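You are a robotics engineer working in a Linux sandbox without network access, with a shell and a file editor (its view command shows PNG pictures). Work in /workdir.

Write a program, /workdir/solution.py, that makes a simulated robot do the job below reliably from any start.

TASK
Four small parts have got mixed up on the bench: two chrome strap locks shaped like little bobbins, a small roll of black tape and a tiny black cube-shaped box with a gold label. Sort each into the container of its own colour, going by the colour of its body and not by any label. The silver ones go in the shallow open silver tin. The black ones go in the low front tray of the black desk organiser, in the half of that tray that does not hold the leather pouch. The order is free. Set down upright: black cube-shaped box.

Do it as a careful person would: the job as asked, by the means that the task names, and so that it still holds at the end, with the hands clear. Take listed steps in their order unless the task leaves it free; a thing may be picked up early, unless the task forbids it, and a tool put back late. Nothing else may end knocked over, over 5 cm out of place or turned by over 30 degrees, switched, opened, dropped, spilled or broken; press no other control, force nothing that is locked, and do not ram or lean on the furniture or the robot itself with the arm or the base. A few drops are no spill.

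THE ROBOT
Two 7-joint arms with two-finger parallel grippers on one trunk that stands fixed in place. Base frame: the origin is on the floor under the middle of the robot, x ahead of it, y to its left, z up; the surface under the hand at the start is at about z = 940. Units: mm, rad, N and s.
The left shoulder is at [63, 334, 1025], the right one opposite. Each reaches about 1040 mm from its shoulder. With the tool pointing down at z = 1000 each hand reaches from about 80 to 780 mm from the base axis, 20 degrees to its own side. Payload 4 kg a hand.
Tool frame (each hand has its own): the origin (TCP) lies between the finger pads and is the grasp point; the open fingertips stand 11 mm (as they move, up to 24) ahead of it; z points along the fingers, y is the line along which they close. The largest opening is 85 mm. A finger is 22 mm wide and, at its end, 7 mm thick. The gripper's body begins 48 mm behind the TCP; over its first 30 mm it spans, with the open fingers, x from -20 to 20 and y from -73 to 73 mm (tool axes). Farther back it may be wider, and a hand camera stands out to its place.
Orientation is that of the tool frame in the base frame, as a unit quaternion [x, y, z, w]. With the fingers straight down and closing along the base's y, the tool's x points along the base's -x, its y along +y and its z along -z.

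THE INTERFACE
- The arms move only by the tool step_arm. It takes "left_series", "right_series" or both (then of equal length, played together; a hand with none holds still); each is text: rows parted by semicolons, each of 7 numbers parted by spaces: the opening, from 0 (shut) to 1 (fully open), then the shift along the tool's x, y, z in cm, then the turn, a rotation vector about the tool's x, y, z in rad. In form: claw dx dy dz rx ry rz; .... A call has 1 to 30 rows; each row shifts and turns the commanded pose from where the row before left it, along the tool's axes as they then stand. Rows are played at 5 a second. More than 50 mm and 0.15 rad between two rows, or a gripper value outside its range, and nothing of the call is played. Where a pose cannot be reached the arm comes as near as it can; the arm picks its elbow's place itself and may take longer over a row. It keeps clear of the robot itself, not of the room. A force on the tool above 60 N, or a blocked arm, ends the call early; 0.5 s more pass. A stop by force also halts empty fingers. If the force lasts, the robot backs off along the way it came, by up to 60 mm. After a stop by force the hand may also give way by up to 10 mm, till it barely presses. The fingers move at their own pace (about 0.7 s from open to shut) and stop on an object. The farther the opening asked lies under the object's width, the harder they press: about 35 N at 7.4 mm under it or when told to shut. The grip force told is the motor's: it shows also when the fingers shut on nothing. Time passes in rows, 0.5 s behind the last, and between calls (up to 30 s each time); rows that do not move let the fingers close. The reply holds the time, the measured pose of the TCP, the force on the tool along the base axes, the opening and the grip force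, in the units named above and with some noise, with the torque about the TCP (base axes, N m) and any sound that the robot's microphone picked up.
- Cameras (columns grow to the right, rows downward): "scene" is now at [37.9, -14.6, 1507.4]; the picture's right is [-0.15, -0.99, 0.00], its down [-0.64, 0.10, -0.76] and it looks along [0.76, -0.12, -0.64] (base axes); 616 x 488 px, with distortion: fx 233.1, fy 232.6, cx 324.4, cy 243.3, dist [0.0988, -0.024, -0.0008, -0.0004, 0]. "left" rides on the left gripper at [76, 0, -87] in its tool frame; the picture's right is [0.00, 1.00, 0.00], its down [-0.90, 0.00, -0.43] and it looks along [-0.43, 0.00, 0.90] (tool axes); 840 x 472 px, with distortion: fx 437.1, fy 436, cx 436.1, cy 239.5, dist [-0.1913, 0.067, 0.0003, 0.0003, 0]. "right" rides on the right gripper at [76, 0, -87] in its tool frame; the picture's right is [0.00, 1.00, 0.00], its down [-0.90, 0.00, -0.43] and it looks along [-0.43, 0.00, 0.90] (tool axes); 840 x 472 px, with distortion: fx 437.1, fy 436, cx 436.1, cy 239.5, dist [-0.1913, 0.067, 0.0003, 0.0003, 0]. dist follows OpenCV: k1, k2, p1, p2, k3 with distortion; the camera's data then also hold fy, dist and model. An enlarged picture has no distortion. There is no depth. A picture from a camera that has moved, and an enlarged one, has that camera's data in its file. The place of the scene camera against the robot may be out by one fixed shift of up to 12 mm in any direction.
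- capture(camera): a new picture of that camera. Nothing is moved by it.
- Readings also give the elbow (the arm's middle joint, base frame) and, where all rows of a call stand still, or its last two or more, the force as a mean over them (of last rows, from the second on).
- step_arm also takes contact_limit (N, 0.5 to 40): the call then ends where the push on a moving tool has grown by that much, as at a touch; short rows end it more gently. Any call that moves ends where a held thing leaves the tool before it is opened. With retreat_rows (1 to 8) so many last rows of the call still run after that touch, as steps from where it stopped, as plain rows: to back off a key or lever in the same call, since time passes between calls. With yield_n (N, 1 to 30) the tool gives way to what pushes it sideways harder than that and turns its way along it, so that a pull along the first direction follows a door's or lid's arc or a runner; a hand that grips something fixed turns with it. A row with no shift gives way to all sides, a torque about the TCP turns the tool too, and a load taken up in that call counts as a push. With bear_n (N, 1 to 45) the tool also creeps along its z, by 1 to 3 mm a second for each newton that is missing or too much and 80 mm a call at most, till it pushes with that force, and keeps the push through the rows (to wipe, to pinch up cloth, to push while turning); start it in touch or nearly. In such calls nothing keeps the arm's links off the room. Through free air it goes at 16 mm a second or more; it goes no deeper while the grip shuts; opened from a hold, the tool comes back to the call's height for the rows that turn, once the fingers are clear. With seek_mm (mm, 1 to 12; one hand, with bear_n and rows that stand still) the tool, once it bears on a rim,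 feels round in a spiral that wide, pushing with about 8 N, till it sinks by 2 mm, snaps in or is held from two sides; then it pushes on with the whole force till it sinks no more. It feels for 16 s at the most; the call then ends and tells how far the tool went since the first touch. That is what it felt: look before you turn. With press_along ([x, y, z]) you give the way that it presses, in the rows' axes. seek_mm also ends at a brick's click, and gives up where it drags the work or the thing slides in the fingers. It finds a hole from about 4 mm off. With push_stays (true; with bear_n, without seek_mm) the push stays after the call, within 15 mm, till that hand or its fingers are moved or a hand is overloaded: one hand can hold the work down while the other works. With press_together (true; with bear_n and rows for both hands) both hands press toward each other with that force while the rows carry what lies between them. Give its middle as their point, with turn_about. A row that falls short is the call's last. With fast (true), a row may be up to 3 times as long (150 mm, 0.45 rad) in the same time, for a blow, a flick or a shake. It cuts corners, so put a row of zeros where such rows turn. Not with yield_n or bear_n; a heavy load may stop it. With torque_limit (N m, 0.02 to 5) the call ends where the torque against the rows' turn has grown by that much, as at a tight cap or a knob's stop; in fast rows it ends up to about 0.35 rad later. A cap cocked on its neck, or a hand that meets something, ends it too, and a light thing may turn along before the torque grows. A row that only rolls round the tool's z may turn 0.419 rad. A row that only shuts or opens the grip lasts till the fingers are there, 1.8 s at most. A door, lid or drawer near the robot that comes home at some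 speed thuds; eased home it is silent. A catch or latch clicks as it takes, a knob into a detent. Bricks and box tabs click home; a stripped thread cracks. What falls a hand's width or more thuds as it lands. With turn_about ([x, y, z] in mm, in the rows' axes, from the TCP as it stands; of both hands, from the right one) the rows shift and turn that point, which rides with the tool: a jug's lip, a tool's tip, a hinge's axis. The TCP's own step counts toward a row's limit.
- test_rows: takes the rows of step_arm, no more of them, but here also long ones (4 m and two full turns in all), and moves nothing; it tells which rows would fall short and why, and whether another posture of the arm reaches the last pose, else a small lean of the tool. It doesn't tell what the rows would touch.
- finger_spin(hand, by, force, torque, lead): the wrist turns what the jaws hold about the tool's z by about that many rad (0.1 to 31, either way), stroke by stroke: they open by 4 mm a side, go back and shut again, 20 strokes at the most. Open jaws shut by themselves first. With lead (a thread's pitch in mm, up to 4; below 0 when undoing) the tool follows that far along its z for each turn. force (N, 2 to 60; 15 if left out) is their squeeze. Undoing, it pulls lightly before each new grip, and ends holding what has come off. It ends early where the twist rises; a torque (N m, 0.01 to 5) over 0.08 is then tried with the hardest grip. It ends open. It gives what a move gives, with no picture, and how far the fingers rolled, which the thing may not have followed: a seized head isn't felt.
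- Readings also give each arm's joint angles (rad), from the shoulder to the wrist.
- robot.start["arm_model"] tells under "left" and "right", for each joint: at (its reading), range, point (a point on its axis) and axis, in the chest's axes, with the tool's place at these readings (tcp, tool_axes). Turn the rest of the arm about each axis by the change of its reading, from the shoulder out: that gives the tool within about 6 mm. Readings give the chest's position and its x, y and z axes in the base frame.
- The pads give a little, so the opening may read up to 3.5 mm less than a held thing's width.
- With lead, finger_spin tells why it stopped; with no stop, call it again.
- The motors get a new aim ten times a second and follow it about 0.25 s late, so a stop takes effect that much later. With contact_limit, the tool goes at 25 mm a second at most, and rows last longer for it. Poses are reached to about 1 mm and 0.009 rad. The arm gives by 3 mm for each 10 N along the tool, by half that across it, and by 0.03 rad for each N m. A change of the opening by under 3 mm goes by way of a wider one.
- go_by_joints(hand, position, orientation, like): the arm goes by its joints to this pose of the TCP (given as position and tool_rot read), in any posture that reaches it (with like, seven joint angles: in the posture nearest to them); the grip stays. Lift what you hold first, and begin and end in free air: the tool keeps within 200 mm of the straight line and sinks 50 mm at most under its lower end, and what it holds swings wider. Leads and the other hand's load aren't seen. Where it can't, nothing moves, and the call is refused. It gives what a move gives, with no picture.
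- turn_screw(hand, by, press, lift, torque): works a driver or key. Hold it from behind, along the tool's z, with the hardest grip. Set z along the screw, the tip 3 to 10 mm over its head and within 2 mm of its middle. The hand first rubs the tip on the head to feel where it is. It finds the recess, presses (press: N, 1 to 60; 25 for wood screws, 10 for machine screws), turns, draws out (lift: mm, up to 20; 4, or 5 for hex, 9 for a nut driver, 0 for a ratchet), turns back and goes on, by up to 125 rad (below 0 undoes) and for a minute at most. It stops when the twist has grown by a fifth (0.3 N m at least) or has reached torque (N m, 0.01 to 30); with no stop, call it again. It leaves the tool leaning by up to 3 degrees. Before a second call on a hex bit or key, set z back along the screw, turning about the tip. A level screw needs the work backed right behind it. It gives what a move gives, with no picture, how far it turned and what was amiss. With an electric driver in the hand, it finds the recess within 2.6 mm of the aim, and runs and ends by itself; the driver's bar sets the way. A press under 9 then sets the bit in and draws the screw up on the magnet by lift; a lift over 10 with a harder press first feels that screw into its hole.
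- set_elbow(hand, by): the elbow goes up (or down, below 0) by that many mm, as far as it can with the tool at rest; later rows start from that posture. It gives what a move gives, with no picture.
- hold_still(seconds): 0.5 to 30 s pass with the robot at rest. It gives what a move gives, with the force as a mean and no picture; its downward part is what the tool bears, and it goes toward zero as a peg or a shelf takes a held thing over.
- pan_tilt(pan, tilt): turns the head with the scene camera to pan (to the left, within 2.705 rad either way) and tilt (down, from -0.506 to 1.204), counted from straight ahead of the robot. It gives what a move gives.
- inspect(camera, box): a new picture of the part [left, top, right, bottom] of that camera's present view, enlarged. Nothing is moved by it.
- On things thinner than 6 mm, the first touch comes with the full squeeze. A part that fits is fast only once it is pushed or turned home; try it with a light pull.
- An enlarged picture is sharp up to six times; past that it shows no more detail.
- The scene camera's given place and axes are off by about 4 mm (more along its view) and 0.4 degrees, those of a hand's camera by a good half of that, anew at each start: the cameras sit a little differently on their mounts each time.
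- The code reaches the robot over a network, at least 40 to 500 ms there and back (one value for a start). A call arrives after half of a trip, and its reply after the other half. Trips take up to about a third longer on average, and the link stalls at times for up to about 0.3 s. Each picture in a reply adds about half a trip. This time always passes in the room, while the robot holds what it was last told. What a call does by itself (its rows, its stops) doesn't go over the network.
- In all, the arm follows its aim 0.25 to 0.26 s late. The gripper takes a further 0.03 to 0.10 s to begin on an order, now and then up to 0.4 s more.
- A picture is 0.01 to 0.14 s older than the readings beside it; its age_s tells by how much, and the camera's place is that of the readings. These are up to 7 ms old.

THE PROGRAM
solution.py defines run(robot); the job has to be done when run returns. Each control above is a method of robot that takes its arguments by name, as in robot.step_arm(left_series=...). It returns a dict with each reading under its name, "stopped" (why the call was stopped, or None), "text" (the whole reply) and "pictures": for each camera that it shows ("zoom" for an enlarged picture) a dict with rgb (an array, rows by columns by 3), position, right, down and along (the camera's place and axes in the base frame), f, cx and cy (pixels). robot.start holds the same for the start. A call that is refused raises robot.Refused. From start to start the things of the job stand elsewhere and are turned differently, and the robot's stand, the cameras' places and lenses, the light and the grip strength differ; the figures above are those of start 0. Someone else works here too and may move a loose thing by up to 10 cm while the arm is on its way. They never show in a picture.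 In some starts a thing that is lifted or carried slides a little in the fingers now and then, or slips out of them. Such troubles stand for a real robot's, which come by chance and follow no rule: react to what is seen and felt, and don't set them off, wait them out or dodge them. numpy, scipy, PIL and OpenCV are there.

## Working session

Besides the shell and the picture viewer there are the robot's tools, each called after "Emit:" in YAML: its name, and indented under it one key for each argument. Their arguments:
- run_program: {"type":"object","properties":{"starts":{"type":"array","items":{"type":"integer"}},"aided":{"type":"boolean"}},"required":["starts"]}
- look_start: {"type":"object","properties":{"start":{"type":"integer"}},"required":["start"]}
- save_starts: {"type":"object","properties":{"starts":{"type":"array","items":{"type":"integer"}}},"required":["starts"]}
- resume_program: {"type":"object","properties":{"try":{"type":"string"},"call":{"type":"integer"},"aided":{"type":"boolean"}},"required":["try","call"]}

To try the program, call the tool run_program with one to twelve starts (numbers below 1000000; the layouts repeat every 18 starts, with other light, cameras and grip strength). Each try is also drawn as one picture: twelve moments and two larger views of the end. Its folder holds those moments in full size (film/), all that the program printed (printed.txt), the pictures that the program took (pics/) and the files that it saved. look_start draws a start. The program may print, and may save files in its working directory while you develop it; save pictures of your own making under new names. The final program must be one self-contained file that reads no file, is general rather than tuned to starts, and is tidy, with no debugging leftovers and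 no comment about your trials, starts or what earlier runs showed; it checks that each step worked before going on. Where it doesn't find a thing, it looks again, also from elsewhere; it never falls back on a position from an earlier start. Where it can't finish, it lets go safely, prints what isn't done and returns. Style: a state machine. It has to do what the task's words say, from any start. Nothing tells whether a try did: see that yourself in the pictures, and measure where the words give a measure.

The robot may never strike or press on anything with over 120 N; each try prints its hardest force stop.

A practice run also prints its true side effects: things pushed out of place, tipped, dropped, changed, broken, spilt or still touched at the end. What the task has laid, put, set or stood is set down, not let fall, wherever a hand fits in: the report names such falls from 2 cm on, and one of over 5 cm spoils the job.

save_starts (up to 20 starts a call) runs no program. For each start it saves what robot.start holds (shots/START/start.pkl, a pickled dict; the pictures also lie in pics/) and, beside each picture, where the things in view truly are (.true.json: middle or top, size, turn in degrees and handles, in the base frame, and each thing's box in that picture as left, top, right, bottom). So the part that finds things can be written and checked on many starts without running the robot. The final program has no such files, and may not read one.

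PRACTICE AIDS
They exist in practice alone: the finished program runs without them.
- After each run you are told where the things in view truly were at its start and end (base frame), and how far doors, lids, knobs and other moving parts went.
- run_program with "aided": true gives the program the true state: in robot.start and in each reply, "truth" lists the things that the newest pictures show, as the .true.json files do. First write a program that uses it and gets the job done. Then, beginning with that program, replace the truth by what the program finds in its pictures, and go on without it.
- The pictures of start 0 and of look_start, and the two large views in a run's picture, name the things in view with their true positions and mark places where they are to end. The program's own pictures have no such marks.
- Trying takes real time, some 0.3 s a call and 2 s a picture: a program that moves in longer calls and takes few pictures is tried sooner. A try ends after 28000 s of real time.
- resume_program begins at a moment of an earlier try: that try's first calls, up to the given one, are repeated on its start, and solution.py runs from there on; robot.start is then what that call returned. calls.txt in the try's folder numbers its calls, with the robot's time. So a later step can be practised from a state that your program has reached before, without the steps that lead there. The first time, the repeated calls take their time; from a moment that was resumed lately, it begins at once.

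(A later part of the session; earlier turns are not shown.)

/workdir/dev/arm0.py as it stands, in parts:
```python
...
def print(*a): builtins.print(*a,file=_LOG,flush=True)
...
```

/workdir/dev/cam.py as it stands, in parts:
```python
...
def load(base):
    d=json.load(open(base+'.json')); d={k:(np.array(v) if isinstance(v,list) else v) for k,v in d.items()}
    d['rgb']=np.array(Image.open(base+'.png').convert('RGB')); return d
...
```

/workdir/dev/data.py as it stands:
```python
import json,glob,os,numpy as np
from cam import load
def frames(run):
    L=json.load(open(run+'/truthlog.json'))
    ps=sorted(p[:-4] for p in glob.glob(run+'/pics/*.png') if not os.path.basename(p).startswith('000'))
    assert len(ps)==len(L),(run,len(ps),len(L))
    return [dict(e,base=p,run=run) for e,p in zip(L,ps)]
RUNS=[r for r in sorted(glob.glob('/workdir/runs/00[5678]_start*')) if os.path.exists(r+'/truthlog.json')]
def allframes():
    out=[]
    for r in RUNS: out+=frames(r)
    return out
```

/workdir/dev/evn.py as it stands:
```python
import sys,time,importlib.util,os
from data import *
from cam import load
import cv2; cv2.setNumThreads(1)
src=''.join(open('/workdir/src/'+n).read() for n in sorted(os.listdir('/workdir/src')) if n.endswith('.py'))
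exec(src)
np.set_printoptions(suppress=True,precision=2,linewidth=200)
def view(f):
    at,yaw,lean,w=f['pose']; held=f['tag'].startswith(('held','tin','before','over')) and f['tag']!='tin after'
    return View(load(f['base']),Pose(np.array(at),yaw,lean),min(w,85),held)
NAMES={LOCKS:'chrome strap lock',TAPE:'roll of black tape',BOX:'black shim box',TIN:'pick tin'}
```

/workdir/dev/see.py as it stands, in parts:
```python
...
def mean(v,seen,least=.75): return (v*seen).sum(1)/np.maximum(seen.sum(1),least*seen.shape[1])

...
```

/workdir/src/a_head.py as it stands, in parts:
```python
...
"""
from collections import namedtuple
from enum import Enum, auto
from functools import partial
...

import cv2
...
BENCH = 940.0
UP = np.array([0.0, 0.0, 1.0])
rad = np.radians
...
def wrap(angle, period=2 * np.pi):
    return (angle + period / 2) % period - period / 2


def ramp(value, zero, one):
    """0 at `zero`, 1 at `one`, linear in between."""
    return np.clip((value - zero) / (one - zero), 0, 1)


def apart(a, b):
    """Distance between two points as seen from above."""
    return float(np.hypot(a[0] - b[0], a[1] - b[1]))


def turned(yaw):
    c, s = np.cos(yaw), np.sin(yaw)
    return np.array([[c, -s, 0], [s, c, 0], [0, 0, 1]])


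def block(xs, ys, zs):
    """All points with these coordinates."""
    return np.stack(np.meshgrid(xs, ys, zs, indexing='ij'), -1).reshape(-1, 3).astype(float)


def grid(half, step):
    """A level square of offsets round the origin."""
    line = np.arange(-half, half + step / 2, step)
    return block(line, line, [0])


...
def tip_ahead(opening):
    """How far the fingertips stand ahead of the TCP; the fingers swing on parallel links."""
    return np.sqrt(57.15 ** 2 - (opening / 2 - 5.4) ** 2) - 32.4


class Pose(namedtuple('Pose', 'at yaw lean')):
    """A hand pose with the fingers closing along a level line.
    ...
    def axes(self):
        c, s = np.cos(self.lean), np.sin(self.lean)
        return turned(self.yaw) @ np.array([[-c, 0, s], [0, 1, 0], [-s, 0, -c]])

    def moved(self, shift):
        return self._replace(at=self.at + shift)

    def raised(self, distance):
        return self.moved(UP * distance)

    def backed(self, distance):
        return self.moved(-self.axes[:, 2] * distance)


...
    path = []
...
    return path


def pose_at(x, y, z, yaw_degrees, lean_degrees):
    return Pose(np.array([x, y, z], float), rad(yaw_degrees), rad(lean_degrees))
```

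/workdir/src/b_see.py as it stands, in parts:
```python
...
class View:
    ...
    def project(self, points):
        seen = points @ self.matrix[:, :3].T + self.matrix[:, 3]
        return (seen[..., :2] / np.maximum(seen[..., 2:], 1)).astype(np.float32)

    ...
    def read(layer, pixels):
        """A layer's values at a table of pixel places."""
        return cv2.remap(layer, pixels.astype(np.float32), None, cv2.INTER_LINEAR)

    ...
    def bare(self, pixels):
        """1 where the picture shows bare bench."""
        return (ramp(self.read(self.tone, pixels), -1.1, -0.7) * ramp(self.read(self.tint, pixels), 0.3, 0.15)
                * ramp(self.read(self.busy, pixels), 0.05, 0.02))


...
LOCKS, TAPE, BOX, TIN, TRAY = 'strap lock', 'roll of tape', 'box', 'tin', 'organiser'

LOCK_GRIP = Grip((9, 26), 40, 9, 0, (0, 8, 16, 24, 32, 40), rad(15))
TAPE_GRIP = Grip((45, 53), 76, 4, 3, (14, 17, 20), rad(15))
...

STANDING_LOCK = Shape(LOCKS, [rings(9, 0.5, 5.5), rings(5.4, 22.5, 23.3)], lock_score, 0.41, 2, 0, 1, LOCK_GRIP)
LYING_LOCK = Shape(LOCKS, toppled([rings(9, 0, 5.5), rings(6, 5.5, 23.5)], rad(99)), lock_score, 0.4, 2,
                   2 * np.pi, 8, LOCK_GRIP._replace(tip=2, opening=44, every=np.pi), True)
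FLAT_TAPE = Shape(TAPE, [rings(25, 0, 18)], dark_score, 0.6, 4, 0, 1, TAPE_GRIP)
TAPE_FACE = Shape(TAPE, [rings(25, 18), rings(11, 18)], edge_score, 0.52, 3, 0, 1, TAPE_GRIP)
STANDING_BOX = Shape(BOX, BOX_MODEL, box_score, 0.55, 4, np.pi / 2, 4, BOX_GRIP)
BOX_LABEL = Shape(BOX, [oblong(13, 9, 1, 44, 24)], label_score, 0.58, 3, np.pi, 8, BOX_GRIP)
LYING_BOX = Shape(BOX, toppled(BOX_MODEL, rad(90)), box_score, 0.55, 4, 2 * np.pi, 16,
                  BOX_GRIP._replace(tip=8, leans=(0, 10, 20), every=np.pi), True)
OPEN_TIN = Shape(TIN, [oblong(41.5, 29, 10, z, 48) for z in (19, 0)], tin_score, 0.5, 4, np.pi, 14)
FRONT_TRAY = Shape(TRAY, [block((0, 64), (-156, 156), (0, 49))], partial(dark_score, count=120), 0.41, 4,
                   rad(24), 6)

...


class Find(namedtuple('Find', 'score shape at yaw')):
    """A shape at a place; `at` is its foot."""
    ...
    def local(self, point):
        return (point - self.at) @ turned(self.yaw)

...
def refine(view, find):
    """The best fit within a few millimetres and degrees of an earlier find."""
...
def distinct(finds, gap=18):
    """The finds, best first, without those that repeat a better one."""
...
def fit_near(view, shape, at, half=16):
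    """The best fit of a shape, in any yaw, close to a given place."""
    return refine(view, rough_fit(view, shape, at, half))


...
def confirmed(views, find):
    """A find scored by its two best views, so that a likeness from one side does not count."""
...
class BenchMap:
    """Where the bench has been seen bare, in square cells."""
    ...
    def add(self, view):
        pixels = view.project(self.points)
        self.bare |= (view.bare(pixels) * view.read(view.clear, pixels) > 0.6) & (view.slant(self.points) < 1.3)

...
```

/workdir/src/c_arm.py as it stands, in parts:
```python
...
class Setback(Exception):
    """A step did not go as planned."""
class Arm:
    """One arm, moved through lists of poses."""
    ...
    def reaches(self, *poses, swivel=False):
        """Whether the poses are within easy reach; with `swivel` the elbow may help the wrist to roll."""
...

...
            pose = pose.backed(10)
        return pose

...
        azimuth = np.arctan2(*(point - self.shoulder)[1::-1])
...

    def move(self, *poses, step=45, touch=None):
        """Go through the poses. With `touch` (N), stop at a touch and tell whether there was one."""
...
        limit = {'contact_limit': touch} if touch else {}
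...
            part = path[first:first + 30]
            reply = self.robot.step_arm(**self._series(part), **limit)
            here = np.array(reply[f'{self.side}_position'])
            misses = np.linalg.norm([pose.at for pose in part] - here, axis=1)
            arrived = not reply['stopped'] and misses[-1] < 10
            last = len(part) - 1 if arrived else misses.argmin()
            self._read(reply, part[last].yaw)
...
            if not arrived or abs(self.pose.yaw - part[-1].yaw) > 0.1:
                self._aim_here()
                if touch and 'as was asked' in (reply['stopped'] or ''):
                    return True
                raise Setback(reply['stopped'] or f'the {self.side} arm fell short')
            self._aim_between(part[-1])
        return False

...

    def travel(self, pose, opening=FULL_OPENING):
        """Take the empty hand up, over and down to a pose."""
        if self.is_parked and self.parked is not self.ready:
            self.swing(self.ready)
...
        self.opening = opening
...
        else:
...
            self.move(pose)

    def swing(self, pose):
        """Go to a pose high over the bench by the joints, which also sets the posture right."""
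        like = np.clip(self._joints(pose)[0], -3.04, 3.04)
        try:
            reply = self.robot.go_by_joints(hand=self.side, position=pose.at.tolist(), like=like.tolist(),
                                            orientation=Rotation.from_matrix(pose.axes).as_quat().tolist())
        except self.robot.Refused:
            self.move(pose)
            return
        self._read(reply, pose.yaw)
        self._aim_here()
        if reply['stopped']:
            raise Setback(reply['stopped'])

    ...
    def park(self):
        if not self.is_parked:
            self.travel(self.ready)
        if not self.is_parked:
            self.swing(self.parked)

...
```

```bash
cd /workdir; python3 - <<'E'
s=open('src/b_see.py').read()
s=s.replace("lock_score, 0.44, 2, 0, 1, LOCK_GRIP)","lock_score, 0.41, 2, 0, 1, LOCK_GRIP)")
s=s.replace("LOCKS_IN_TIN = [shape._replace(score=chrome_score, least=0.45) for shape in (STANDING_LOCK, LYING_LOCK)]\n","")
s=s.replace("""STANCES = {LOCKS: [STANDING_LOCK, LYING_LOCK], TAPE: [FLAT_TAPE, TAPE_FACE],
           BOX: [STANDING_BOX, BOX_LABEL, LYING_BOX], TIN: [OPEN_TIN]}
""","""ON_BENCH = {LOCKS: [STANDING_LOCK, LYING_LOCK], TAPE: [FLAT_TAPE, TAPE_FACE],
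            BOX: [STANDING_BOX, BOX_LABEL, LYING_BOX]}
IN_CONTAINER = {LOCKS: [STANDING_LOCK._replace(score=chrome_score, least=0.46),
                        LYING_LOCK._replace(score=chrome_score, least=0.56)],
                TAPE: [TAPE_FACE], BOX: [BOX_LABEL]}
""")
s=s.replace("(0, 8, 16, 24, 32), rad(15))","(0, 8, 16, 24, 32, 40), rad(15))")
s=s.replace("BOX_GRIP._replace(tip=5,","BOX_GRIP._replace(tip=8,")
open('src/b_see.py','w').write(s)

s=open('src/c_arm.py').read()
a=s.index('    def within_reach'); b=s.index('    def move(')
s=s[:a]+'''    def drawn_back(self, pose, height=TRAVEL_HEIGHT):
        """The pose drawn back along the fingers toward a height, as far as the arm reaches."""
        while pose.at[2] < height and self.reaches(pose.backed(10), swivel=True):
            pose = pose.backed(10)
        return pose

    def vantages(self, point):
        """Poses from which the camera sees a point of the bench, each from another side."""
        azimuth = np.arctan2(*(point - self.shoulder)[1::-1])
        fans = [[Pose(point, azimuth + self.sign * rad(turn), rad(lean)).backed(170 / np.cos(rad(lean)))
                 for lean in (0, 10, 20, 30)] for turn in (15, 55, 95)]
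        return [reached[0] for fan in fans for reached in [list(filter(self.reaches, fan))] if reached]

'''+s[b:]
s=s.replace('''        path = [self.pose._replace(at=self.aim[0])]
        for pose in poses:
            path += path[-1].toward(pose, step, 0.13)
        limit = {'contact_limit': touch} if touch else {}
        for first in range(1, len(path), 30):
''','''        path = through([self.pose._replace(at=self.aim[0]), *poses], step)
        limit = {'contact_limit': touch} if touch else {}
        for first in range(0, len(path), 30):
''')
s=s.replace('''            self.trail += part[:last + 1]
''','''            self.trail += [] if touch else part[:last + 1]
''')
a=s.index('    def _drawn_back'); b=s.index('    def swing(')
s=s[:a]+'''    def travel(self, pose, opening=FULL_OPENING):
        """Take the empty hand up, over and down to a pose."""
        if self.is_parked and self.parked is not self.ready:
            self.swing(self.ready)
        up, over = self.drawn_back(self.pose), self.drawn_back(pose)
        self.opening = opening
        if self.reaches(*through([up, over], 45), swivel=True):
            self.move(up, over, pose)
        else:
            self.move(up)
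            self.swing(over)
            self.move(pose)

'''+s[b:]
open('src/c_arm.py','w').write(s)

s=open('src/a_head.py').read()
s=s.replace('''    def toward(self, goal, step, turn):
        """Poses on the straight way to goal, at most `step` and `turn` apart."""
        count = np.ceil(max(1, np.linalg.norm(goal.at - self.at) / step,
                            np.hypot(goal.yaw - self.yaw, goal.lean - self.lean) / turn))
        return [Pose(*(a + (b - a) * k for a, b in zip(self, goal)))
                for k in np.arange(1, count + 1) / count]


''','''
def through(poses, step):
    """The way from the first pose through the others, in small steps."""
    path = []
    for start, end in zip(poses, poses[1:]):
        count = np.ceil(max(1, np.linalg.norm(end.at - start.at) / step,
                            np.hypot(end.yaw - start.yaw, end.lean - start.lean) / 0.13))
        path += [Pose(*(a + (b - a) * k for a, b in zip(start, end))) for k in np.arange(1, count + 1) / count]
    return path


''')
s=s.replace("from collections import Counter, namedtuple","from collections import namedtuple").replace("from functools import partial\n","from functools import partial\nfrom itertools import islice, product\n")
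open('src/a_head.py','w').write(s)
E
cat > src/d_plan.py <<'E'
# ---------------------------------------------------------------- planning

HOVER, NEAR = 75, 30                        # the hand looks at a part from so far back
CARRY_HEIGHT = 58                           # of a part's foot above the bench
FLOOR = {TIN: 4, TRAY: 8, None: 0}          # of a goal above the bench; None is the bench itself
GATE = {TIN: 25, TRAY: 56, None: 20}        # the last stretch, which goes straight down
TIN_WALLS = np.array([41.5, 29])
TRAY_SPOTS = {TAPE: (34, 57), BOX: (32, 108)}   # behind the tray's front, and from its middle
TRAY_LANE = (-26, -183)                     # where the bare strip along the tray's front begins
QUARTER_TURNS = ((-45, 45), (-55, 35), (45, -45), (35, -55))


def holding(find, yaw, lean):
    """The pose of a hand that holds a part."""
    grip = find.shape.grip
    tips = find.at + turned(yaw) @ [grip.ahead, 0, grip.tip + 11 * abs(np.sin(lean))]
    return Pose(tips, yaw, lean).backed(tip_ahead(np.mean(grip.widths)))


def fitting_yaws(find):
    every = find.shape.grip.every
    count = rad(300) // every
    return wrap(find.yaw, every) + every * np.arange(-count, count + 1)


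def clutter(pose, opening, room):
    """How near the fingers, the hand, the camera and its line of sight come to other things."""
    gap = opening / 2
    points = pose.at + np.vstack([
        block((-11, 11), (-gap - 6, -gap, gap, gap + 6), [tip_ahead(opening)]),
        block([0], (-gap - 30, gap + 30), [-22]),
        block((-20, 20), (-70, 70), [-60]),
        block([85], (-45, 0, 45), [-75]),
        block((15, 30), [0], [0])]) @ pose.axes.T
    return (ramp(points[:, 2], BENCH + 120, BENCH) ** 3 * ramp(room(points), 10, 0)).sum()


class Part:
    """One of the things to sort, and where it was last seen."""

    def __init__(self, kind, goal):
        self.kind, self.goal = kind, goal
        self.find = None
        self.done = False
        self.tries = 0


class Transfer(namedtuple('Transfer', 'arm goal source grasp target release')):
    """An arm takes a part from `source` to `target`, which is in the goal or on the bench."""

    def aimed_at(self, find):
        turn = wrap(find.yaw - self.source.yaw, find.shape.grip.every)
        return self._replace(source=find, grasp=holding(find, self.grasp.yaw + turn, self.grasp.lean))

    @property
    def lifted(self):
        return self.grasp.backed(CARRY_HEIGHT / np.cos(self.grasp.lean))

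    @property
    def gate(self):
        return self.release.raised(GATE[self.goal])


class Scene:
    """What is known of the bench, and the plans that follow from it."""

    def __init__(self, left, right):
        self.arms = {TIN: (right, left), TRAY: (left, right)}
        self.parts = [Part(LOCKS, TIN), Part(LOCKS, TIN), Part(TAPE, TRAY), Part(BOX, TRAY)]
        self.map = BenchMap()
        self.tin = self.tray = self.free_side = None
        self.failed_grasps = []

    @property
    def complete(self):
        return bool(self.tin) and all(part.find for part in self.parts)

    def others(self, part):
        return [other.find for other in self.parts if other.find and other is not part]

    def room(self, part):
        return self.map.room(self.others(part), part.find)

    def in_tin(self, point, margin):
        return bool(self.tin) and (abs(self.tin.local(point)[:2]) < TIN_WALLS + margin).all()

    def is_new(self, find, part):
        """Whether a find is something else than the things that are known to be there."""
        return (not (find.shape.kind == LOCKS and self.in_tin(find.at, 5))
                and all(apart(find.at, other.at) > other.shape.radius + 6 for other in self.others(part)))

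    def take_stock(self, views, centre, half):
        """Find the tin and the parts that have not been seen yet."""
        def candidates(shape):
            finds = distinct(find for view in views for find in search(view, shape, centre, half))
            return [find for find in distinct(confirmed(views, find) for find in finds[:10]) if find.good]

        self.tin = self.tin or next(iter(candidates(OPEN_TIN)), None)
        missing = [part for part in self.parts if not part.find]
        finds = {kind: candidates(ON_BENCH[kind][0]) for kind in {part.kind for part in missing}}
        for part in reversed(missing):
            part.find = next((find for find in finds[part.kind] if self.is_new(find, part)), None)

    def likely(self, part, finds):
        """The finds that may be a lost part; it takes more where the bench was never seen bare."""
        room = self.room(part)
        return distinct(find for find in finds if self.is_new(find, part)
                        and find.score - 0.1 * (room(find.at) < 8) >= find.shape.least)

    def move_tin(self, tin):
        """Take the tin, and what lies in it, to be at a new place."""
        tin = tin._replace(yaw=self.tin.yaw + wrap(tin.yaw - self.tin.yaw, np.pi))
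        for part in self.parts:
            if part.done and part.goal == TIN:
                part.find = part.find._replace(at=tin.place(self.tin.local(part.find.at)))
        self.tin = tin

    def container_middle(self, part):
        return self.tin.at if part.goal == TIN else self.tray.place([33, 80 * self.free_side, 0])

    def tick_off(self, part, view):
        """Mark a part as done if a view shows it in its container, beside those that came before."""
        shapes = IN_CONTAINER[part.kind]
        if part.goal == TIN:
            places = self.tin.place(block((-24, -8, 8, 24), (-10, 10), [FLOOR[TIN]]))
            finds = [fit_near(view, shape, place, 8) for shape in shapes for place in places]
            finds = [find for find in finds if self.in_tin(find.at, -7)]
        else:
            places = self.tray.place(block([33], self.free_side * np.array([40, 66, 92, 118]), [FLOOR[TRAY]]))
            finds = [fit_near(view, shape, place) for shape in shapes for place in places]
        finds = distinct([find for find in finds if find.good], 16)
        expected = [other for other in self.parts if other.kind == part.kind and (other.done or other is part)]
        if len(finds) >= len(expected):
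            for other, find in zip(expected, finds):
                other.find, other.done = find, True
        return part.done

    def plan(self, part):
        """The next transfer for a part: into its container, or else to a better place on the bench."""
        room = self.room(part)
        direct = self._onward(part, part.find, room)
        if direct:
            return direct
        find = part.find
        leans = [(lean, lean) for lean in find.shape.grip.leans]
        relays = self._transfers(part, find, None, self._free_spots(find, find.shape, room), leans, room)
        return next((relay for relay in islice(relays, 30) if self._onward(part, relay.target, room)), None)

    def replan(self, part, transfer):
        """A transfer that is under way, with a new release in the tin; the held lock may tilt a little."""
        room, arm = self.room(part), transfer.arm
        options = [(cost + 5 * abs(pose.lean - transfer.grasp.lean) + 0.1 * abs(pose.yaw - arm.pose.yaw), pose, target)
                   for lean in LOCK_GRIP.leans if abs(lean - np.degrees(transfer.grasp.lean)) < 25
                   for cost, pose, target in self._releases(arm, TIN, self._spots(part, transfer.source), lean, room)]
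        if not options:
            raise Setback('the tin is out of reach')
        _, release, target = min(options, key=lambda option: option[0])
        return transfer._replace(release=release, target=target)

    def _onward(self, part, find, room):
        """The best transfer that stands a lying box up, or that takes any other part to its container."""
        if find.shape is LYING_BOX:
            options = self._transfers(part, find, None, self._free_spots(find, STANDING_BOX, room), QUARTER_TURNS, room)
        else:
            leans = [(lean, lean) for lean in find.shape.grip.leans]
            options = self._transfers(part, find, part.goal, self._spots(part, find), leans, room)
        return next(options, None)

    def _spots(self, part, find):
        if part.goal == TIN:
            return [find._replace(at=self.tin.place([x, 0, FLOOR[TIN]])) for x in (-17, 17)]
        x, y = TRAY_SPOTS[part.kind]
        return [find._replace(at=self.tray.place([x, y * self.free_side, FLOOR[TRAY]]))]

    @staticmethod
    def _free_spots(find, shape, room):
        """Roomy places in the middle of the bench, which both arms reach."""
        places = block(np.arange(300, 600, 15), np.arange(-320, -30, 15), [BENCH])
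        spots = [Find(min(free, 90) - 0.1 * apart(place, find.at), shape, place, 0.0)
                 for place, free in zip(places, room(places)) if free > 40]
        return distinct(spots, 70)[:4]

    def _grasps(self, arm, find, lean, room):
        for yaw in fitting_yaws(find):
            pose = holding(find, yaw, rad(lean))
            if arm.reaches(pose, pose.backed(HOVER)):
                failures = sum(side == arm.side and apart(pose.at, failed.at) < 30 and abs(yaw - failed.yaw) < 0.5
                               for side, failed in self.failed_grasps)
                yield clutter(pose, find.shape.grip.opening, room) + 0.05 * abs(yaw) + failures, pose

    def _releases(self, arm, goal, spots, lean, room):
        yaws = [self.tray.yaw] if goal == TRAY else rad(np.arange(-270, 271, 15))
        for spot, yaw in product(spots, yaws):
            pose = holding(spot, yaw, rad(lean))
            if arm.reaches(pose, pose.raised(GATE[goal]), swivel=goal == TRAY):
                cost = clutter(pose, spot.shape.grip.widths[1], room) if goal is None else 0
                yield cost + (self._pinch(spot, yaw) if goal == TIN else 0), pose, spot

    def _pinch(self, spot, yaw):
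        """How tight it gets for the fingers and the lock, between the tin's walls and the other lock."""
        points = spot._replace(yaw=yaw).place(block((-11, 0, 11), (-19, 0, 19), [0]))
        gaps = [(TIN_WALLS - abs(self.tin.local(points)[:, :2])).min()]
        gaps += [apart(point, part.find.at) - part.find.shape.radius
                 for part in self.parts if part.done and part.goal == TIN for point in points]
        return ramp(min(gaps), 10, -20) * 3

    def _transfers(self, part, find, goal, spots, leans, room):
        """The transfers that are within reach, best first."""
        options = []
        for (arm_rank, arm), (rank, (lean, last_lean)) in product(enumerate(self.arms[part.goal]), enumerate(leans)):
            if goal == TRAY and arm_rank:
                continue
            releases = list(self._releases(arm, goal, spots, last_lean, room))
            for cost, grasp in self._grasps(arm, find, lean, room) if releases else ():
                if lean != last_lean and grasp.axes[:, 2] @ turned(find.yaw)[:, 0] > 0:
                    continue
                for more, release, spot in releases:
                    turn = release.yaw - grasp.yaw
                    options.append((cost + more + 0.1 * abs(turn) + 0.05 * rank + 2 * arm_rank,
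                                    Transfer(arm, goal, find, grasp, spot._replace(yaw=find.yaw + turn), release)))
        options.sort(key=lambda option: option[0])
        return (transfer for _, transfer in options[:60] if self.route(transfer, transfer.lifted, room))

    def route(self, transfer, start, room):
        """The way of a held part to above its target, as much as may be over bare bench; or None."""
        gate = transfer.gate
        if transfer.goal == TRAY:
            x, first = TRAY_LANE
            ending = [gate.moved(self.tray.place([x, y, FLOOR[TRAY]]) - transfer.target.at)
                      for y in (first, self.tray.local(transfer.target.at)[1])]
        else:
            rise = CARRY_HEIGHT - FLOOR[transfer.goal] - GATE[transfer.goal]
            ending = [gate.backed(rise / np.cos(gate.lean))]
        middle = Pose(*((a + b) / 2 for a, b in zip(start, ending[0])))

        def cost(via):
            legs = (np.linspace(via.at, end.at, 12) for end in (start, ending[0]))
            return sum(apart(leg[0], leg[-1]) * (1 + 2 * ramp(room(leg), 35, 0).mean()) for leg in legs)

        for via in sorted((middle.moved(offset) for offset in grid(120, 40)), key=cost)[:12]:
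            if transfer.arm.reaches(*through([start, via, *ending], 60), swivel=True):
                return [via, *ending]
        return None


E
cat > src/e_job.py <<'E'
# ---------------------------------------------------------------- the job

class State(Enum):
    CHOOSE = auto()
    FIND_TRAY = auto()
    SURVEY = auto()
    APPROACH = auto()
    GRASP = auto()
    CARRY = auto()
    CHECK_TIN = auto()
    SET_DOWN = auto()
    VERIFY = auto()
    SEARCH = auto()
    RECOVER = auto()
    FINISH = auto()


class Job:
    """The state machine. Each state is the method of that name, and returns the next state."""

    MOST_TRIES, MOST_SETBACKS = 8, 20
    LEFT_REST = pose_at(480, 330, 1220, 15, 15)
    RIGHT_READY, RIGHT_REST = pose_at(420, -300, 1150, -15, 0), pose_at(250, -680, 1170, -85, 0)
    TRAY_AREA = np.array([750, 300, BENCH]), 260
    TRAY_LOOKOUTS = (LEFT_REST, pose_at(480, 230, 1200, 10, 25), pose_at(500, 420, 1200, 15, 25))
    BENCH_AREA = np.array([520, -180, BENCH]), 400
    BENCH_LOOKOUTS = ((pose_at(270, -230, 1170, 0, -8), pose_at(420, -200, 1200, 0, 0),
                       pose_at(560, -150, 1180, 0, 5), pose_at(640, -170, 1150, 0, 17)),
                      (pose_at(560, -30, 1170, -45, 5), pose_at(400, -60, 1160, -70, 0),
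                       pose_at(260, -80, 1160, -70, 0), pose_at(330, -360, 1160, -45, 0),
                       pose_at(520, -340, 1180, -15, 8)))

    def __init__(self, robot):
        self.robot = robot
        self.left = Arm(robot, 'left', self.LEFT_REST, self.LEFT_REST)
        self.right = Arm(robot, 'right', self.RIGHT_READY, self.RIGHT_REST)
        self.arm = self.left
        self.scene = Scene(self.left, self.right)
        self.tray_lookouts, self.bench_lookouts = list(self.TRAY_LOOKOUTS), list(self.BENCH_LOOKOUTS)
        self.survey_views = []
        self.part = self.transfer = None
        self.leads = []

    def run(self):
        state, setbacks = State.CHOOSE, 0
        while state is not State.FINISH:
            try:
                state = getattr(self, state.name.lower())()
            except (Setback, self.robot.Refused) as setback:
                print(f'Setback in {state.name}: {setback}')
                setbacks += 1
                state = State.RECOVER if setbacks < self.MOST_SETBACKS else State.FINISH
        self.finish()

    # States

    def choose(self):
        """Look for what is still unknown; then plan a transfer for the next part."""
        scene = self.scene
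        self.part = self.transfer = None
        if not scene.tray and self.tray_lookouts:
            return State.FIND_TRAY
        if not scene.complete and self.bench_lookouts:
            return State.SURVEY
        for part in scene.parts:
            container = scene.tin if part.goal == TIN else scene.tray
            if container and part.find and not part.done and part.tries < self.MOST_TRIES:
                part.tries += 1
                self.part, self.transfer = part, scene.plan(part)
                if self.transfer:
                    return State.APPROACH
        return State.FINISH

    def find_tray(self):
        """Find the organiser from afar, then measure it and see which half holds the pouch."""
        self.arm = self.left
        self.left.swing(self.tray_lookouts.pop(0))
        finds = search(self.look(), FRONT_TRAY, *self.TRAY_AREA)
        if finds and finds[0].good:
            self.left.move(Pose(finds[0].place([-36, -30, 160]), finds[0].yaw, rad(15)))
            view = self.look()
            tray = refine(view, finds[0])
            above = [tray.place(block(np.arange(15, 56, 2), side * np.arange(60, 140, 2), [65])) for side in (-1, 1)]
            right, left = (np.percentile(view.read(view.tone, view.project(points)[None]), 97) for points in above)
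            if tray.good and abs(left - right) > 0.6:
                self.scene.tray, self.scene.free_side = tray, np.sign(right - left)
        self.left.park()
        return State.CHOOSE

    def survey(self):
        """Photograph the bench from a row of places, and find the tin and the parts."""
        first, *rest = self.bench_lookouts.pop(0)
        self.engage(self.right).swing(first)
        self.survey_views.append(self.look())
        for pose in rest:
            self.right.move(pose)
            self.survey_views.append(self.look())
        self.scene.take_stock(self.survey_views, *self.BENCH_AREA)
        return State.CHOOSE

    def approach(self):
        """Come down to the part in steps, and set the aim right by a look at each."""
        arm, part = self.engage(self.transfer.arm), self.part
        arm.travel(self.transfer.grasp.backed(HOVER), part.find.shape.grip.opening)
        for step in range(4):
            find = fit_near(self.look(), part.find.shape, part.find.at)
            if not find.good:
                print(f'The {part.kind} is not where it was seen.')
                self.leads = [part.find.at]
                return State.SEARCH
            shift = apart(find.at, part.find.at)
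            part.find, self.transfer = find, self.transfer.aimed_at(find)
            if step and shift < 5:
                return State.GRASP
            arm.move(self.transfer.grasp.backed(NEAR), step=20)
        raise Setback(f'the place of the {part.kind} stays unsure')

    def grasp(self):
        """Close the fingers on the part, check its width and lift it."""
        arm, transfer = self.arm, self.transfer
        least, most = transfer.source.shape.grip.widths
        arm.trail = []
        if arm.move(transfer.grasp.backed(NEAR), transfer.grasp, step=5, touch=6):
            if np.linalg.norm(arm.pose.at - transfer.grasp.at) > 8:
                raise Setback('the fingers met something')
            arm.move(arm.pose.backed(3))
        arm.grip(least - 7)
        if not (arm.holds and least <= arm.width <= most):
            arm.grip(transfer.source.shape.grip.opening)
            raise Setback(f'the fingers missed the {self.part.kind}')
        arm.move(transfer.lifted, step=15)
        arm.trail = [transfer.lifted]
        self.check_hold()
        return State.CARRY

    def carry(self):
        route = self.scene.route(self.transfer, self.arm.pose, self.scene.room(self.part))
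        if not route:
            raise Setback('there is no way within reach')
        self.arm.move(*route, step=30)
        self.check_hold()
        return State.CHECK_TIN if self.transfer.goal == TIN else State.SET_DOWN

    def check_tin(self):
        """See on the way down that the tin is still there, and follow it if it has been moved."""
        for pose in (self.transfer.gate, None):
            if refine(self.look(), self.scene.tin).score < 0.4 and self.relocate_tin():
                self.transfer = self.scene.replan(self.part, self.transfer)
                return State.CARRY
            if pose:
                self.arm.move(pose, step=15)
        return State.SET_DOWN

    def set_down(self):
        """Lower the part till it rests, a little to the side if it meets a rim, and let go."""
        arm, transfer = self.arm, self.transfer
        for nudge in ((0, 0, 0), (4, 0, 0), (-4, 0, 0), (0, 6, 0), (0, -6, 0)):
            shift = turned(transfer.release.yaw) @ nudge
            gate = transfer.gate.moved(shift)
            if self.lower(gate, transfer.release.moved(shift)):
                self.open_and_rise(gate)
                return State.VERIFY
            arm.move(gate._replace(at=np.r_[arm.pose.at[:2], gate.at[2]]), step=15)
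        raise Setback(f'the {self.part.kind} finds no place to rest')

    def verify(self):
        """See that the part is in its container. On the bench, the next approach looks at it."""
        arm, part, transfer = self.arm, self.part, self.transfer
        part.find = transfer.target
        if transfer.goal is None:
            return State.CHOOSE
        arm.opening = arm.FULL_OPENING
        arm.move(arm.drawn_back(transfer.gate, transfer.gate.at[2] + 45), step=20)
        if self.delivered(self.look()):
            return State.CHOOSE
        print(f'The {part.kind} does not show in the {part.goal}.')
        self.leads = [transfer.target.at * [1, 1, 0] + UP * BENCH]
        return State.SEARCH

    def search(self):
        """Look for a lost part: where it is likeliest, then in its container, then all over."""
        part = self.part
        if any(self.look_round(lead + [back, 0, 0]) for back in (0, -80) for lead in self.leads):
            return State.CHOOSE
        if any(self.delivered(view) for view in self.views_of(self.scene.container_middle(part))):
            return State.CHOOSE
        for pose in sum(self.BENCH_LOOKOUTS, ()):
            self.engage(self.right).travel(pose)
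            if self.recognise(self.look(), *self.BENCH_AREA):
                return State.CHOOSE
        part.tries = self.MOST_TRIES
        return State.CHOOSE

    def recover(self):
        """Put back what the hand holds, get it clear, and look for the part that it was after."""
        arm, transfer = self.arm, self.transfer
        arm.grip(arm.opening)
        way = [pose.at * [1, 1, 0] + UP * BENCH for pose in reversed(arm.trail)]
        if arm.holds and transfer:
            way = []
            self.put_back()
        arm.move(arm.drawn_back(arm.pose), step=30)
        arm.grip(arm.FULL_OPENING)
        arm.swing(arm.ready)
        if not transfer or self.part.done:
            return State.CHOOSE
        if not way:
            self.scene.failed_grasps.append((arm.side, transfer.grasp))
        self.leads = []
        for point in way + [transfer.source.at]:
            if all(apart(point, lead) > 90 for lead in self.leads):
                self.leads.append(point)
        return State.SEARCH

    def finish(self):
        """Let go safely, take the hands clear and tell what is not done."""
        for step in (self.put_back, self.arm.park):
            try:
                step()
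            except (Setback, self.robot.Refused) as setback:
                print(f'Setback in {State.FINISH.name}: {setback}')
        for part in self.scene.parts:
            if not part.done:
                print(f'Not done: the {part.kind} was not seen in the {part.goal}.')
        if all(part.done for part in self.scene.parts):
            print('All four parts are in their containers.')

    # Steps that the states share

    def engage(self, arm):
        """Work with this arm, with the other one out of its way."""
        self.arm = self.right if arm is self.left else self.left
        self.arm.park()
        self.arm = arm
        return arm

    def look(self):
        view = self.arm.look()
        self.scene.map.add(view)
        return view

    def views_of(self, point):
        """Views of a point of the bench from one side after another."""
        arm = next((arm for arm in (self.arm, self.right, self.left) if arm.vantages(point)), self.arm)
        for pose in arm.vantages(point):
            self.engage(arm).travel(pose)
            yield self.look()

    def look_round(self, point):
        return any(self.recognise(view, point, 140) for view in islice(self.views_of(point), 1))

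    def recognise(self, view, centre, half):
        """Whether a view shows the lost part; close looks from several sides settle it and its stance."""
        part, shapes = self.part, ON_BENCH[self.part.kind]
        finds = [find for shape in shapes for find in search(view, shape, centre, half)]
        for candidate in self.scene.likely(part, finds)[:2]:
            views = list(self.views_of(candidate.at))
            fits = [confirmed(views, fit_near(each, shape, candidate.at)) for each in views for shape in shapes]
            for find in self.scene.likely(part, fits)[:1]:
                part.find = find
                return True
        return False

    def delivered(self, view):
        if self.part.goal == TIN:
            tin = fit_near(view, OPEN_TIN, self.scene.tin.at)
            if not tin.good:
                tin = next((find for find in search(view, OPEN_TIN, self.scene.tin.at, 140) if find.good), None)
            if not tin:
                return False
            self.scene.move_tin(tin)
        return self.scene.tick_off(self.part, view)

    def relocate_tin(self):
        """Find the tin from higher up, and tell whether it has been moved."""
        arm, old = self.arm, self.scene.tin
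        above = arm.drawn_back(arm.pose)
        for offset in ((0, 0, 0), (-90, 0, 0), (-40, -70, 0), (-40, 70, 0)):
            if arm.reaches(above.moved(offset), swivel=True):
                arm.move(above.moved(offset), step=30)
                self.check_hold()
                for tin in search(self.look(), OPEN_TIN, old.at, 140)[:1]:
                    if tin.good:
                        self.scene.move_tin(tin)
                        return apart(tin.at, old.at) > 6 or abs(wrap(tin.yaw - old.yaw, np.pi)) > 0.15
        raise Setback('the tin is not to be seen')

    def check_hold(self):
        if not self.arm.holds:
            raise Setback(f'the {self.part.kind} has slipped out')

    def lower(self, gate, rest):
        """Lower the held part from `gate`, and tell whether it came to rest where it should."""
        touched = (self.arm.move(gate, rest.raised(14), step=5, touch=4)
                   or self.arm.move(rest.raised(-12), step=2, touch=3))
        self.check_hold()
        return touched and self.arm.pose.at[2] < rest.at[2] + 13

    def open_and_rise(self, gate):
        self.arm.grip(self.arm.width + 9)
        if self.arm.holds:
            raise Setback('the fingers have not let go')
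        self.arm.move(gate, step=15)

    def put_back(self):
        """Take a held part back the way it came and set it down."""
        arm, transfer = self.arm, self.transfer
        if arm.holds and transfer:
            way, arm.trail = arm.trail[::-1], []
            try:
                arm.move(*way, transfer.grasp.backed(NEAR), step=30)
                self.lower(transfer.grasp.backed(NEAR), transfer.grasp)
            except Setback:
                arm.move(arm.pose._replace(at=np.r_[arm.pose.at[:2], transfer.grasp.at[2] - 10]), step=3, touch=3)
            self.open_and_rise(arm.pose.backed(NEAR))


def run(robot):
    Job(robot).run()
E
cat > dev/plan_all.py <<'E'
from evn import *
import pickle
class R:
    class Refused(Exception): pass
def job(r):
    s=int(r.split('start')[1]); rb=R(); rb.start=pickle.load(open(f'/workdir/shots/{s%18}/start.pkl','rb'))
    J=Job(rb); sc=J.scene; F=frames(r); V=[view(f) for f in F if f['tag'].startswith('survey')]
    if not V: return ''
    t0=time.time()
    for f in F:
        if f['tag'].startswith('org'):
            v=view(f); sc.map.add(v); sc.tray=search(v,FRONT_TRAY,*J.TRAY_AREA)[0] if f['tag']=='org_far' else refine(v,sc.tray)
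    sc.free_side=-1
    for v in V: sc.map.add(v)
    sc.take_stock(V,*J.BENCH_AREA); o=f'{s:2d} {sc.complete} {time.time()-t0:.0f}s'; t0=time.time()
    pickle.dump((sc.map.bare,[(p.find.at,p.find.yaw) for p in sc.parts],(sc.tin.at,sc.tin.yaw),(sc.tray.at,sc.tray.yaw)),open(f'/tmp/scene{s}.pkl','wb'))
    for p in sc.parts:
        t=sc.plan(p)
        if not t: o+=' | NONE'; continue
        rt=sc.route(t,t.lifted,sc.room(p))
        o+=f" | {t.arm.side[0]} {str(t.goal)[:3]} y{np.degrees(t.grasp.yaw):.0f}>{np.degrees(t.release.yaw):.0f} l{np.degrees(t.grasp.lean):.0f}"
        if t.goal==TIN: o+=f" p{sc._pinch(t.target,t.release.yaw):.1f}"
        p.find=t.target; p.done=True
    return o+f' {time.time()-t0:.1f}s'
if __name__=='__main__':
    from multiprocessing import Pool
    rb=R(); rb.start=pickle.load(open('/workdir/shots/0/start.pkl','rb')); J=Job(rb)
    print([J.right.reaches(p) for p in sum(J.BENCH_LOOKOUTS,())],[J.left.reaches(p) for p in J.TRAY_LOOKOUTS])
    for o in Pool(2).map(job,RUNS[:20]): print(o)
E
cd dev; time python3 plan_all.py
```

```text
[True, True, True, True, False, True, True, True, True] [True, True, False]
 0 True 17s | r tin y0>0 l0 p0.0 | r tin y30>0 l32 p0.0 | l org y0>-0 l14 | l org y0>-0 l18 1.0s
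 1 True 28s | r tin y-15>-15 l0 p0.1 | r tin y-15>-15 l0 p0.1 | l org y15>-0 l14 | l org y0>-0 l18 1.7s
 2 True 19s | r tin y0>0 l8 p0.1 | r tin y0>0 l8 p0.1 | l org y0>-0 l14 | l org y0>-0 l26 0.8s
 3 True 25s | r tin y-45>-15 l0 p0.1 | r tin y-30>-15 l0 p0.1 | l org y-45>0 l14 | l org y0>0 l26 2.1s
 4 True 20s | r tin y-30>-30 l0 p0.0 | r tin y-30>-30 l0 p0.0 | l org y45>0 l14 | l org y0>0 l18 0.8s
 5 True 18s | r tin y0>0 l0 p0.0 | r tin y0>0 l8 p0.0 | l org y-30>-0 l14 | l org y0>-0 l18 1.4s
 6 True 17s | r tin y15>15 l24 p0.2 | r tin y15>15 l24 p0.2 | l org y30>-0 l17 | l org y1>-0 l18 0.8s
 7 True 17s | r tin y-75>-75 l0 p0.0 | r tin y-75>-75 l0 p0.0 | l org y0>1 l14 | l org y0>1 l26 0.7s
 8 True 19s | r tin y-75>-90 l0 p0.0 | r tin y-90>-90 l0 p0.0 | l org y0>0 l14 | l org y0>0 l18 0.8s
 9 True 17s | r tin y15>30 l0 p0.0 | r tin y-150>-150 l0 p0.0 | l org y15>-0 l14 | l org y1>-0 l18 0.8s
10 True 16s | r tin y-75>15 l16 p0.6 | r tin y15>15 l16 p0.6 | l org y0>0 l14 | l org y0>0 l18 0.8s
11 True 17s | r tin y-75>-120 l0 p0.0 | r Non y-15>-15 l0 | l org y75>-0 l14 | l org y0>-0 l18 9.5s
12 True 15s | r tin y-30>0 l8 p0.2 | r tin y0>0 l16 p0.2 | l org y0>0 l17 | l org y0>0 l22 0.6s
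13 True 15s | r tin y0>-30 l24 p0.2 | r tin y30>-30 l40 p0.2 | l org y0>1 l14 | l org y0>1 l18 0.6s
14 True 15s | r tin y-165>0 l40 p-0.0 | r tin y0>0 l8 p-0.0 | l org y45>0 l14 | l org y0>0 l18 0.6s
15 True 15s | r tin y-30>-60 l40 p0.3 | r tin y-15>-45 l32 p0.5 | l org y-45>0 l20 | l org y0>0 l30 0.4s
16 True 14s | r tin y-30>0 l24 p0.6 | r tin y-15>0 l24 p0.6 | l org y45>0 l20 | l org y0>0 l22 0.4s
17 True 15s | r tin y-30>-30 l0 p0.1 | r tin y-30>-30 l8 p0.1 | l org y0>0 l14 | l org y0>0 l18 0.6s
21 True 15s | r tin y-30>-15 l0 p0.1 | r tin y-45>-15 l0 p0.1 | l org y-45>0 l17 | l org y0>0 l26 1.4s
22 True 21s | r tin y-30>-30 l0 p0.0 | r tin y-30>-30 l0 p0.0 | l org y60>0 l14 | l org y0>0 l18 0.6s
real	3m35.389s
user	6m29.086s
sys	0m1.601s
```

```bash
cd /workdir/dev; cat > pl.py <<'E'
from evn import *
import pickle
class R:
    class Refused(Exception): pass
def mk(s):
    rb=R(); rb.start=pickle.load(open(f'/workdir/shots/{s%18}/start.pkl','rb')); J=Job(rb); sc=J.scene
    bare,P,tin,tray=pickle.load(open(f'/tmp/scene{s}.pkl','rb')); sc.map.bare=bare
    for p,(at,yaw) in zip(sc.parts,P): p.find=Find(1,ON_BENCH[p.kind][0],at,yaw)
    sc.tin=Find(1,OPEN_TIN,*tin); sc.tray=Find(1,FRONT_TRAY,*tray); sc.free_side=-1
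    return J,sc
if __name__=='__main__':
    ims=[]
    for s in (0,11,13,14):
        J,sc=mk(s); im=np.dstack([sc.map.bare*255]*3).astype(np.uint8)
        for p in sc.parts:
            c=((p.find.at[:2]-[100,-640])/4).astype(int); cv2.circle(im,(int(c[1]),int(c[0])),2,(0,0,255),-1)
        ims.append(cv2.resize(im[::-1,::-1],None,fx=2,fy=2,interpolation=0))
        for p in sc.parts[:2]:
            room=sc.room(p); print(s,p.find.at)
            for lean in (0,8,16,24,32,40):
                g=sorted((round(c,2),round(np.degrees(q.yaw))) for c,q in sc._grasps(J.right,p.find,lean,room))
                r=sorted((round(c,2),round(np.degrees(q.yaw))) for c,q,_ in sc._releases(J.right,TIN,sc._spots(p,p.find),lean,room))
                print('   ',lean,[(float(a),b) for a,b in g[:3]],[(float(a),b) for a,b in r[:3]])
    cv2.imwrite('/tmp/a.png',np.vstack([np.hstack(ims[:2]),np.hstack(ims[2:])]))
E
python3 pl.py
```

```text
0 [ 297.5 -127.5  940. ]
    0 [(0.0, 0), (0.01, -15), (0.01, 15)] [(0.02, -180), (0.02, -180), (0.02, 0)]
    8 [(0.0, 0), (0.01, -15), (0.01, 15)] [(0.02, -180), (0.02, -180), (0.02, 0)]
    16 [(0.02, 0), (0.04, -45), (0.04, -15)] [(0.02, -180), (0.02, 0), (0.02, 0)]
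    24 [(0.07, -75), (0.08, -90), (0.08, -60)] [(0.02, 0), (0.02, 0), (0.21, -195)]
    32 [(0.08, -90), (0.1, -75), (0.13, -150)] [(0.02, 0), (0.02, 0), (0.21, -15)]
    40 [(0.12, -90), (0.17, -195), (0.18, -210)] [(0.02, 0), (0.02, 0), (0.21, -15)]
0 [424. -81. 940.]
    0 [(0.25, -285), (0.32, -105), (0.33, -270)] [(0.02, -180), (0.02, -180), (0.02, 0)]
    8 [(0.25, -285), (0.26, -300), (0.32, -270)] [(0.02, -180), (0.02, -180), (0.02, 0)]
    16 [(0.25, -285), (0.26, -300), (0.32, -270)] [(0.02, -180), (0.02, 0), (0.02, 0)]
    24 [(0.25, -285), (0.26, -300), (0.27, -90)] [(0.02, 0), (0.02, 0), (0.21, -195)]
    32 [(0.09, 30), (0.25, -285), (0.26, -300)] [(0.02, 0), (0.02, 0), (0.21, -15)]
    40 [(0.09, 30), (0.25, -285), (0.26, -300)] [(0.02, 0), (0.02, 0), (0.21, -15)]
11 [575.3 -47.2 940. ]
    0 [(0.04, 15), (0.05, -15), (0.06, 0)] [(0.04, -120), (0.04, -120), (0.2, -105)]
    8 [(0.04, 15), (0.06, -30), (0.06, 0)] [(0.41, -270), (0.41, -270), (0.41, -90)]
    16 [(0.05, 15), (0.07, 0), (0.11, -45)] [(0.41, -270), (0.41, -270), (0.49, -30)]
    24 [(0.08, 15), (0.16, 0), (0.25, -30)] [(0.41, -270), (0.41, -270), (0.49, -30)]
    32 [(0.11, 15), (0.29, 0), (0.31, -300)] [(0.41, -270), (0.41, -270), (0.49, -30)]
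    40 [(0.21, 15), (0.35, -300), (0.37, 0)] [(0.41, -270), (0.41, -270), (0.49, -30)]
11 [ 269.3 -208.3  940. ]
    0 [(0.0, 0), (0.01, -15), (0.01, 15)] [(0.04, -120), (0.04, -120), (0.2, -105)]
    8 [(0.02, 0), (0.03, -15), (0.03, 15)] [(0.41, -270), (0.41, -270), (0.41, -90)]
    16 [(0.07, -45), (0.08, -30), (0.08, 0)] [(0.41, -270), (0.41, -270), (0.49, -30)]
    24 [(0.13, -150), (0.14, -165), (0.14, -135)] [(0.41, -270), (0.41, -270), (0.49, -30)]
    32 [(0.13, -150), (0.14, -165), (0.16, -180)] [(0.41, -270), (0.41, -270), (0.49, -30)]
    40 [(0.13, -150), (0.14, -165), (0.16, -180)] [(0.41, -270), (0.41, -270), (0.49, -30)]
13 [ 429.5 -176.7  940. ]
    0 [(0.0, 0), (0.62, -15), (0.69, -180)] []
    8 [(0.01, 0), (0.57, -15), (0.8, -180)] [(0.74, 15)]
    16 [(0.03, 0), (0.07, 15), (0.29, -15)] [(0.2, -30), (0.41, -15), (0.41, -15)]
    24 [(0.09, 0), (0.16, 15), (0.27, -15)] [(0.2, -30), (0.2, -30), (0.41, -15)]
    32 [(0.18, 0), (0.25, 15), (0.35, -15)] [(0.04, -45), (0.2, -30), (0.2, -30)]
    40 [(0.32, 0), (0.4, -15), (0.63, -30)] [(0.04, -45), (0.04, -45), (0.2, -30)]
13 [506.5  35.5 940. ]
    0 [(0.31, -255), (0.33, -270), (0.35, -285)] []
    8 [(0.24, -255), (0.4, -270), (0.41, -285)] [(0.74, 15)]
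    16 [(0.25, -255), (0.36, -285), (0.38, -270)] [(0.2, -30), (0.41, -15), (0.41, -15)]
    24 [(0.27, -255), (0.29, -270), (0.42, -285)] [(0.2, -30), (0.2, -30), (0.41, -15)]
    32 [(0.33, -270), (0.33, -255), (0.37, -285)] [(0.04, -45), (0.2, -30), (0.2, -30)]
    40 [(0.37, -285), (0.38, -270), (0.41, -240)] [(0.04, -45), (0.04, -45), (0.2, -30)]
14 [ 194.2 -140.5  940. ]
    0 [(2.11, -150), (2.17, -210), (2.42, -165)] [(0.0, -180), (0.0, -180), (0.0, 0)]
    8 [(1.98, -150), (2.03, -210), (2.18, -165)] [(0.0, 0), (0.0, 0), (0.22, -195)]
    16 [(1.86, -150), (1.91, -210), (1.96, -165)] [(0.0, 0), (0.0, 0), (0.22, -15)]
    24 [(1.55, -165), (1.58, -195), (1.76, -150)] [(0.0, 0), (0.0, 0), (0.22, -15)]
    32 [(1.44, -165), (1.47, -195), (1.56, -150)] [(0.0, 0), (0.0, 0), (0.22, -15)]
    40 [(1.35, -165), (1.37, -180), (1.38, -195)] [(0.0, 0), (0.0, 0), (0.22, -15)]
14 [ 401.8 -240.3  940. ]
    0 [(0.0, 0), (0.01, -15), (0.03, -30)] [(0.0, -180), (0.0, -180), (0.0, 0)]
    8 [(0.0, 0), (0.01, -15), (0.03, -30)] [(0.0, 0), (0.0, 0), (0.22, -195)]
    16 [(0.0, 0), (0.01, -15), (0.03, -30)] [(0.0, 0), (0.0, 0), (0.22, -15)]
    24 [(0.0, 0), (0.01, -15), (0.03, -30)] [(0.0, 0), (0.0, 0), (0.22, -15)]
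    32 [(0.0, 0), (0.01, -15), (0.03, -30)] [(0.0, 0), (0.0, 0), (0.22, -15)]
    40 [(0.03, -30), (0.1, -45), (0.22, -255)] [(0.0, 0), (0.0, 0), (0.22, -15)]
```

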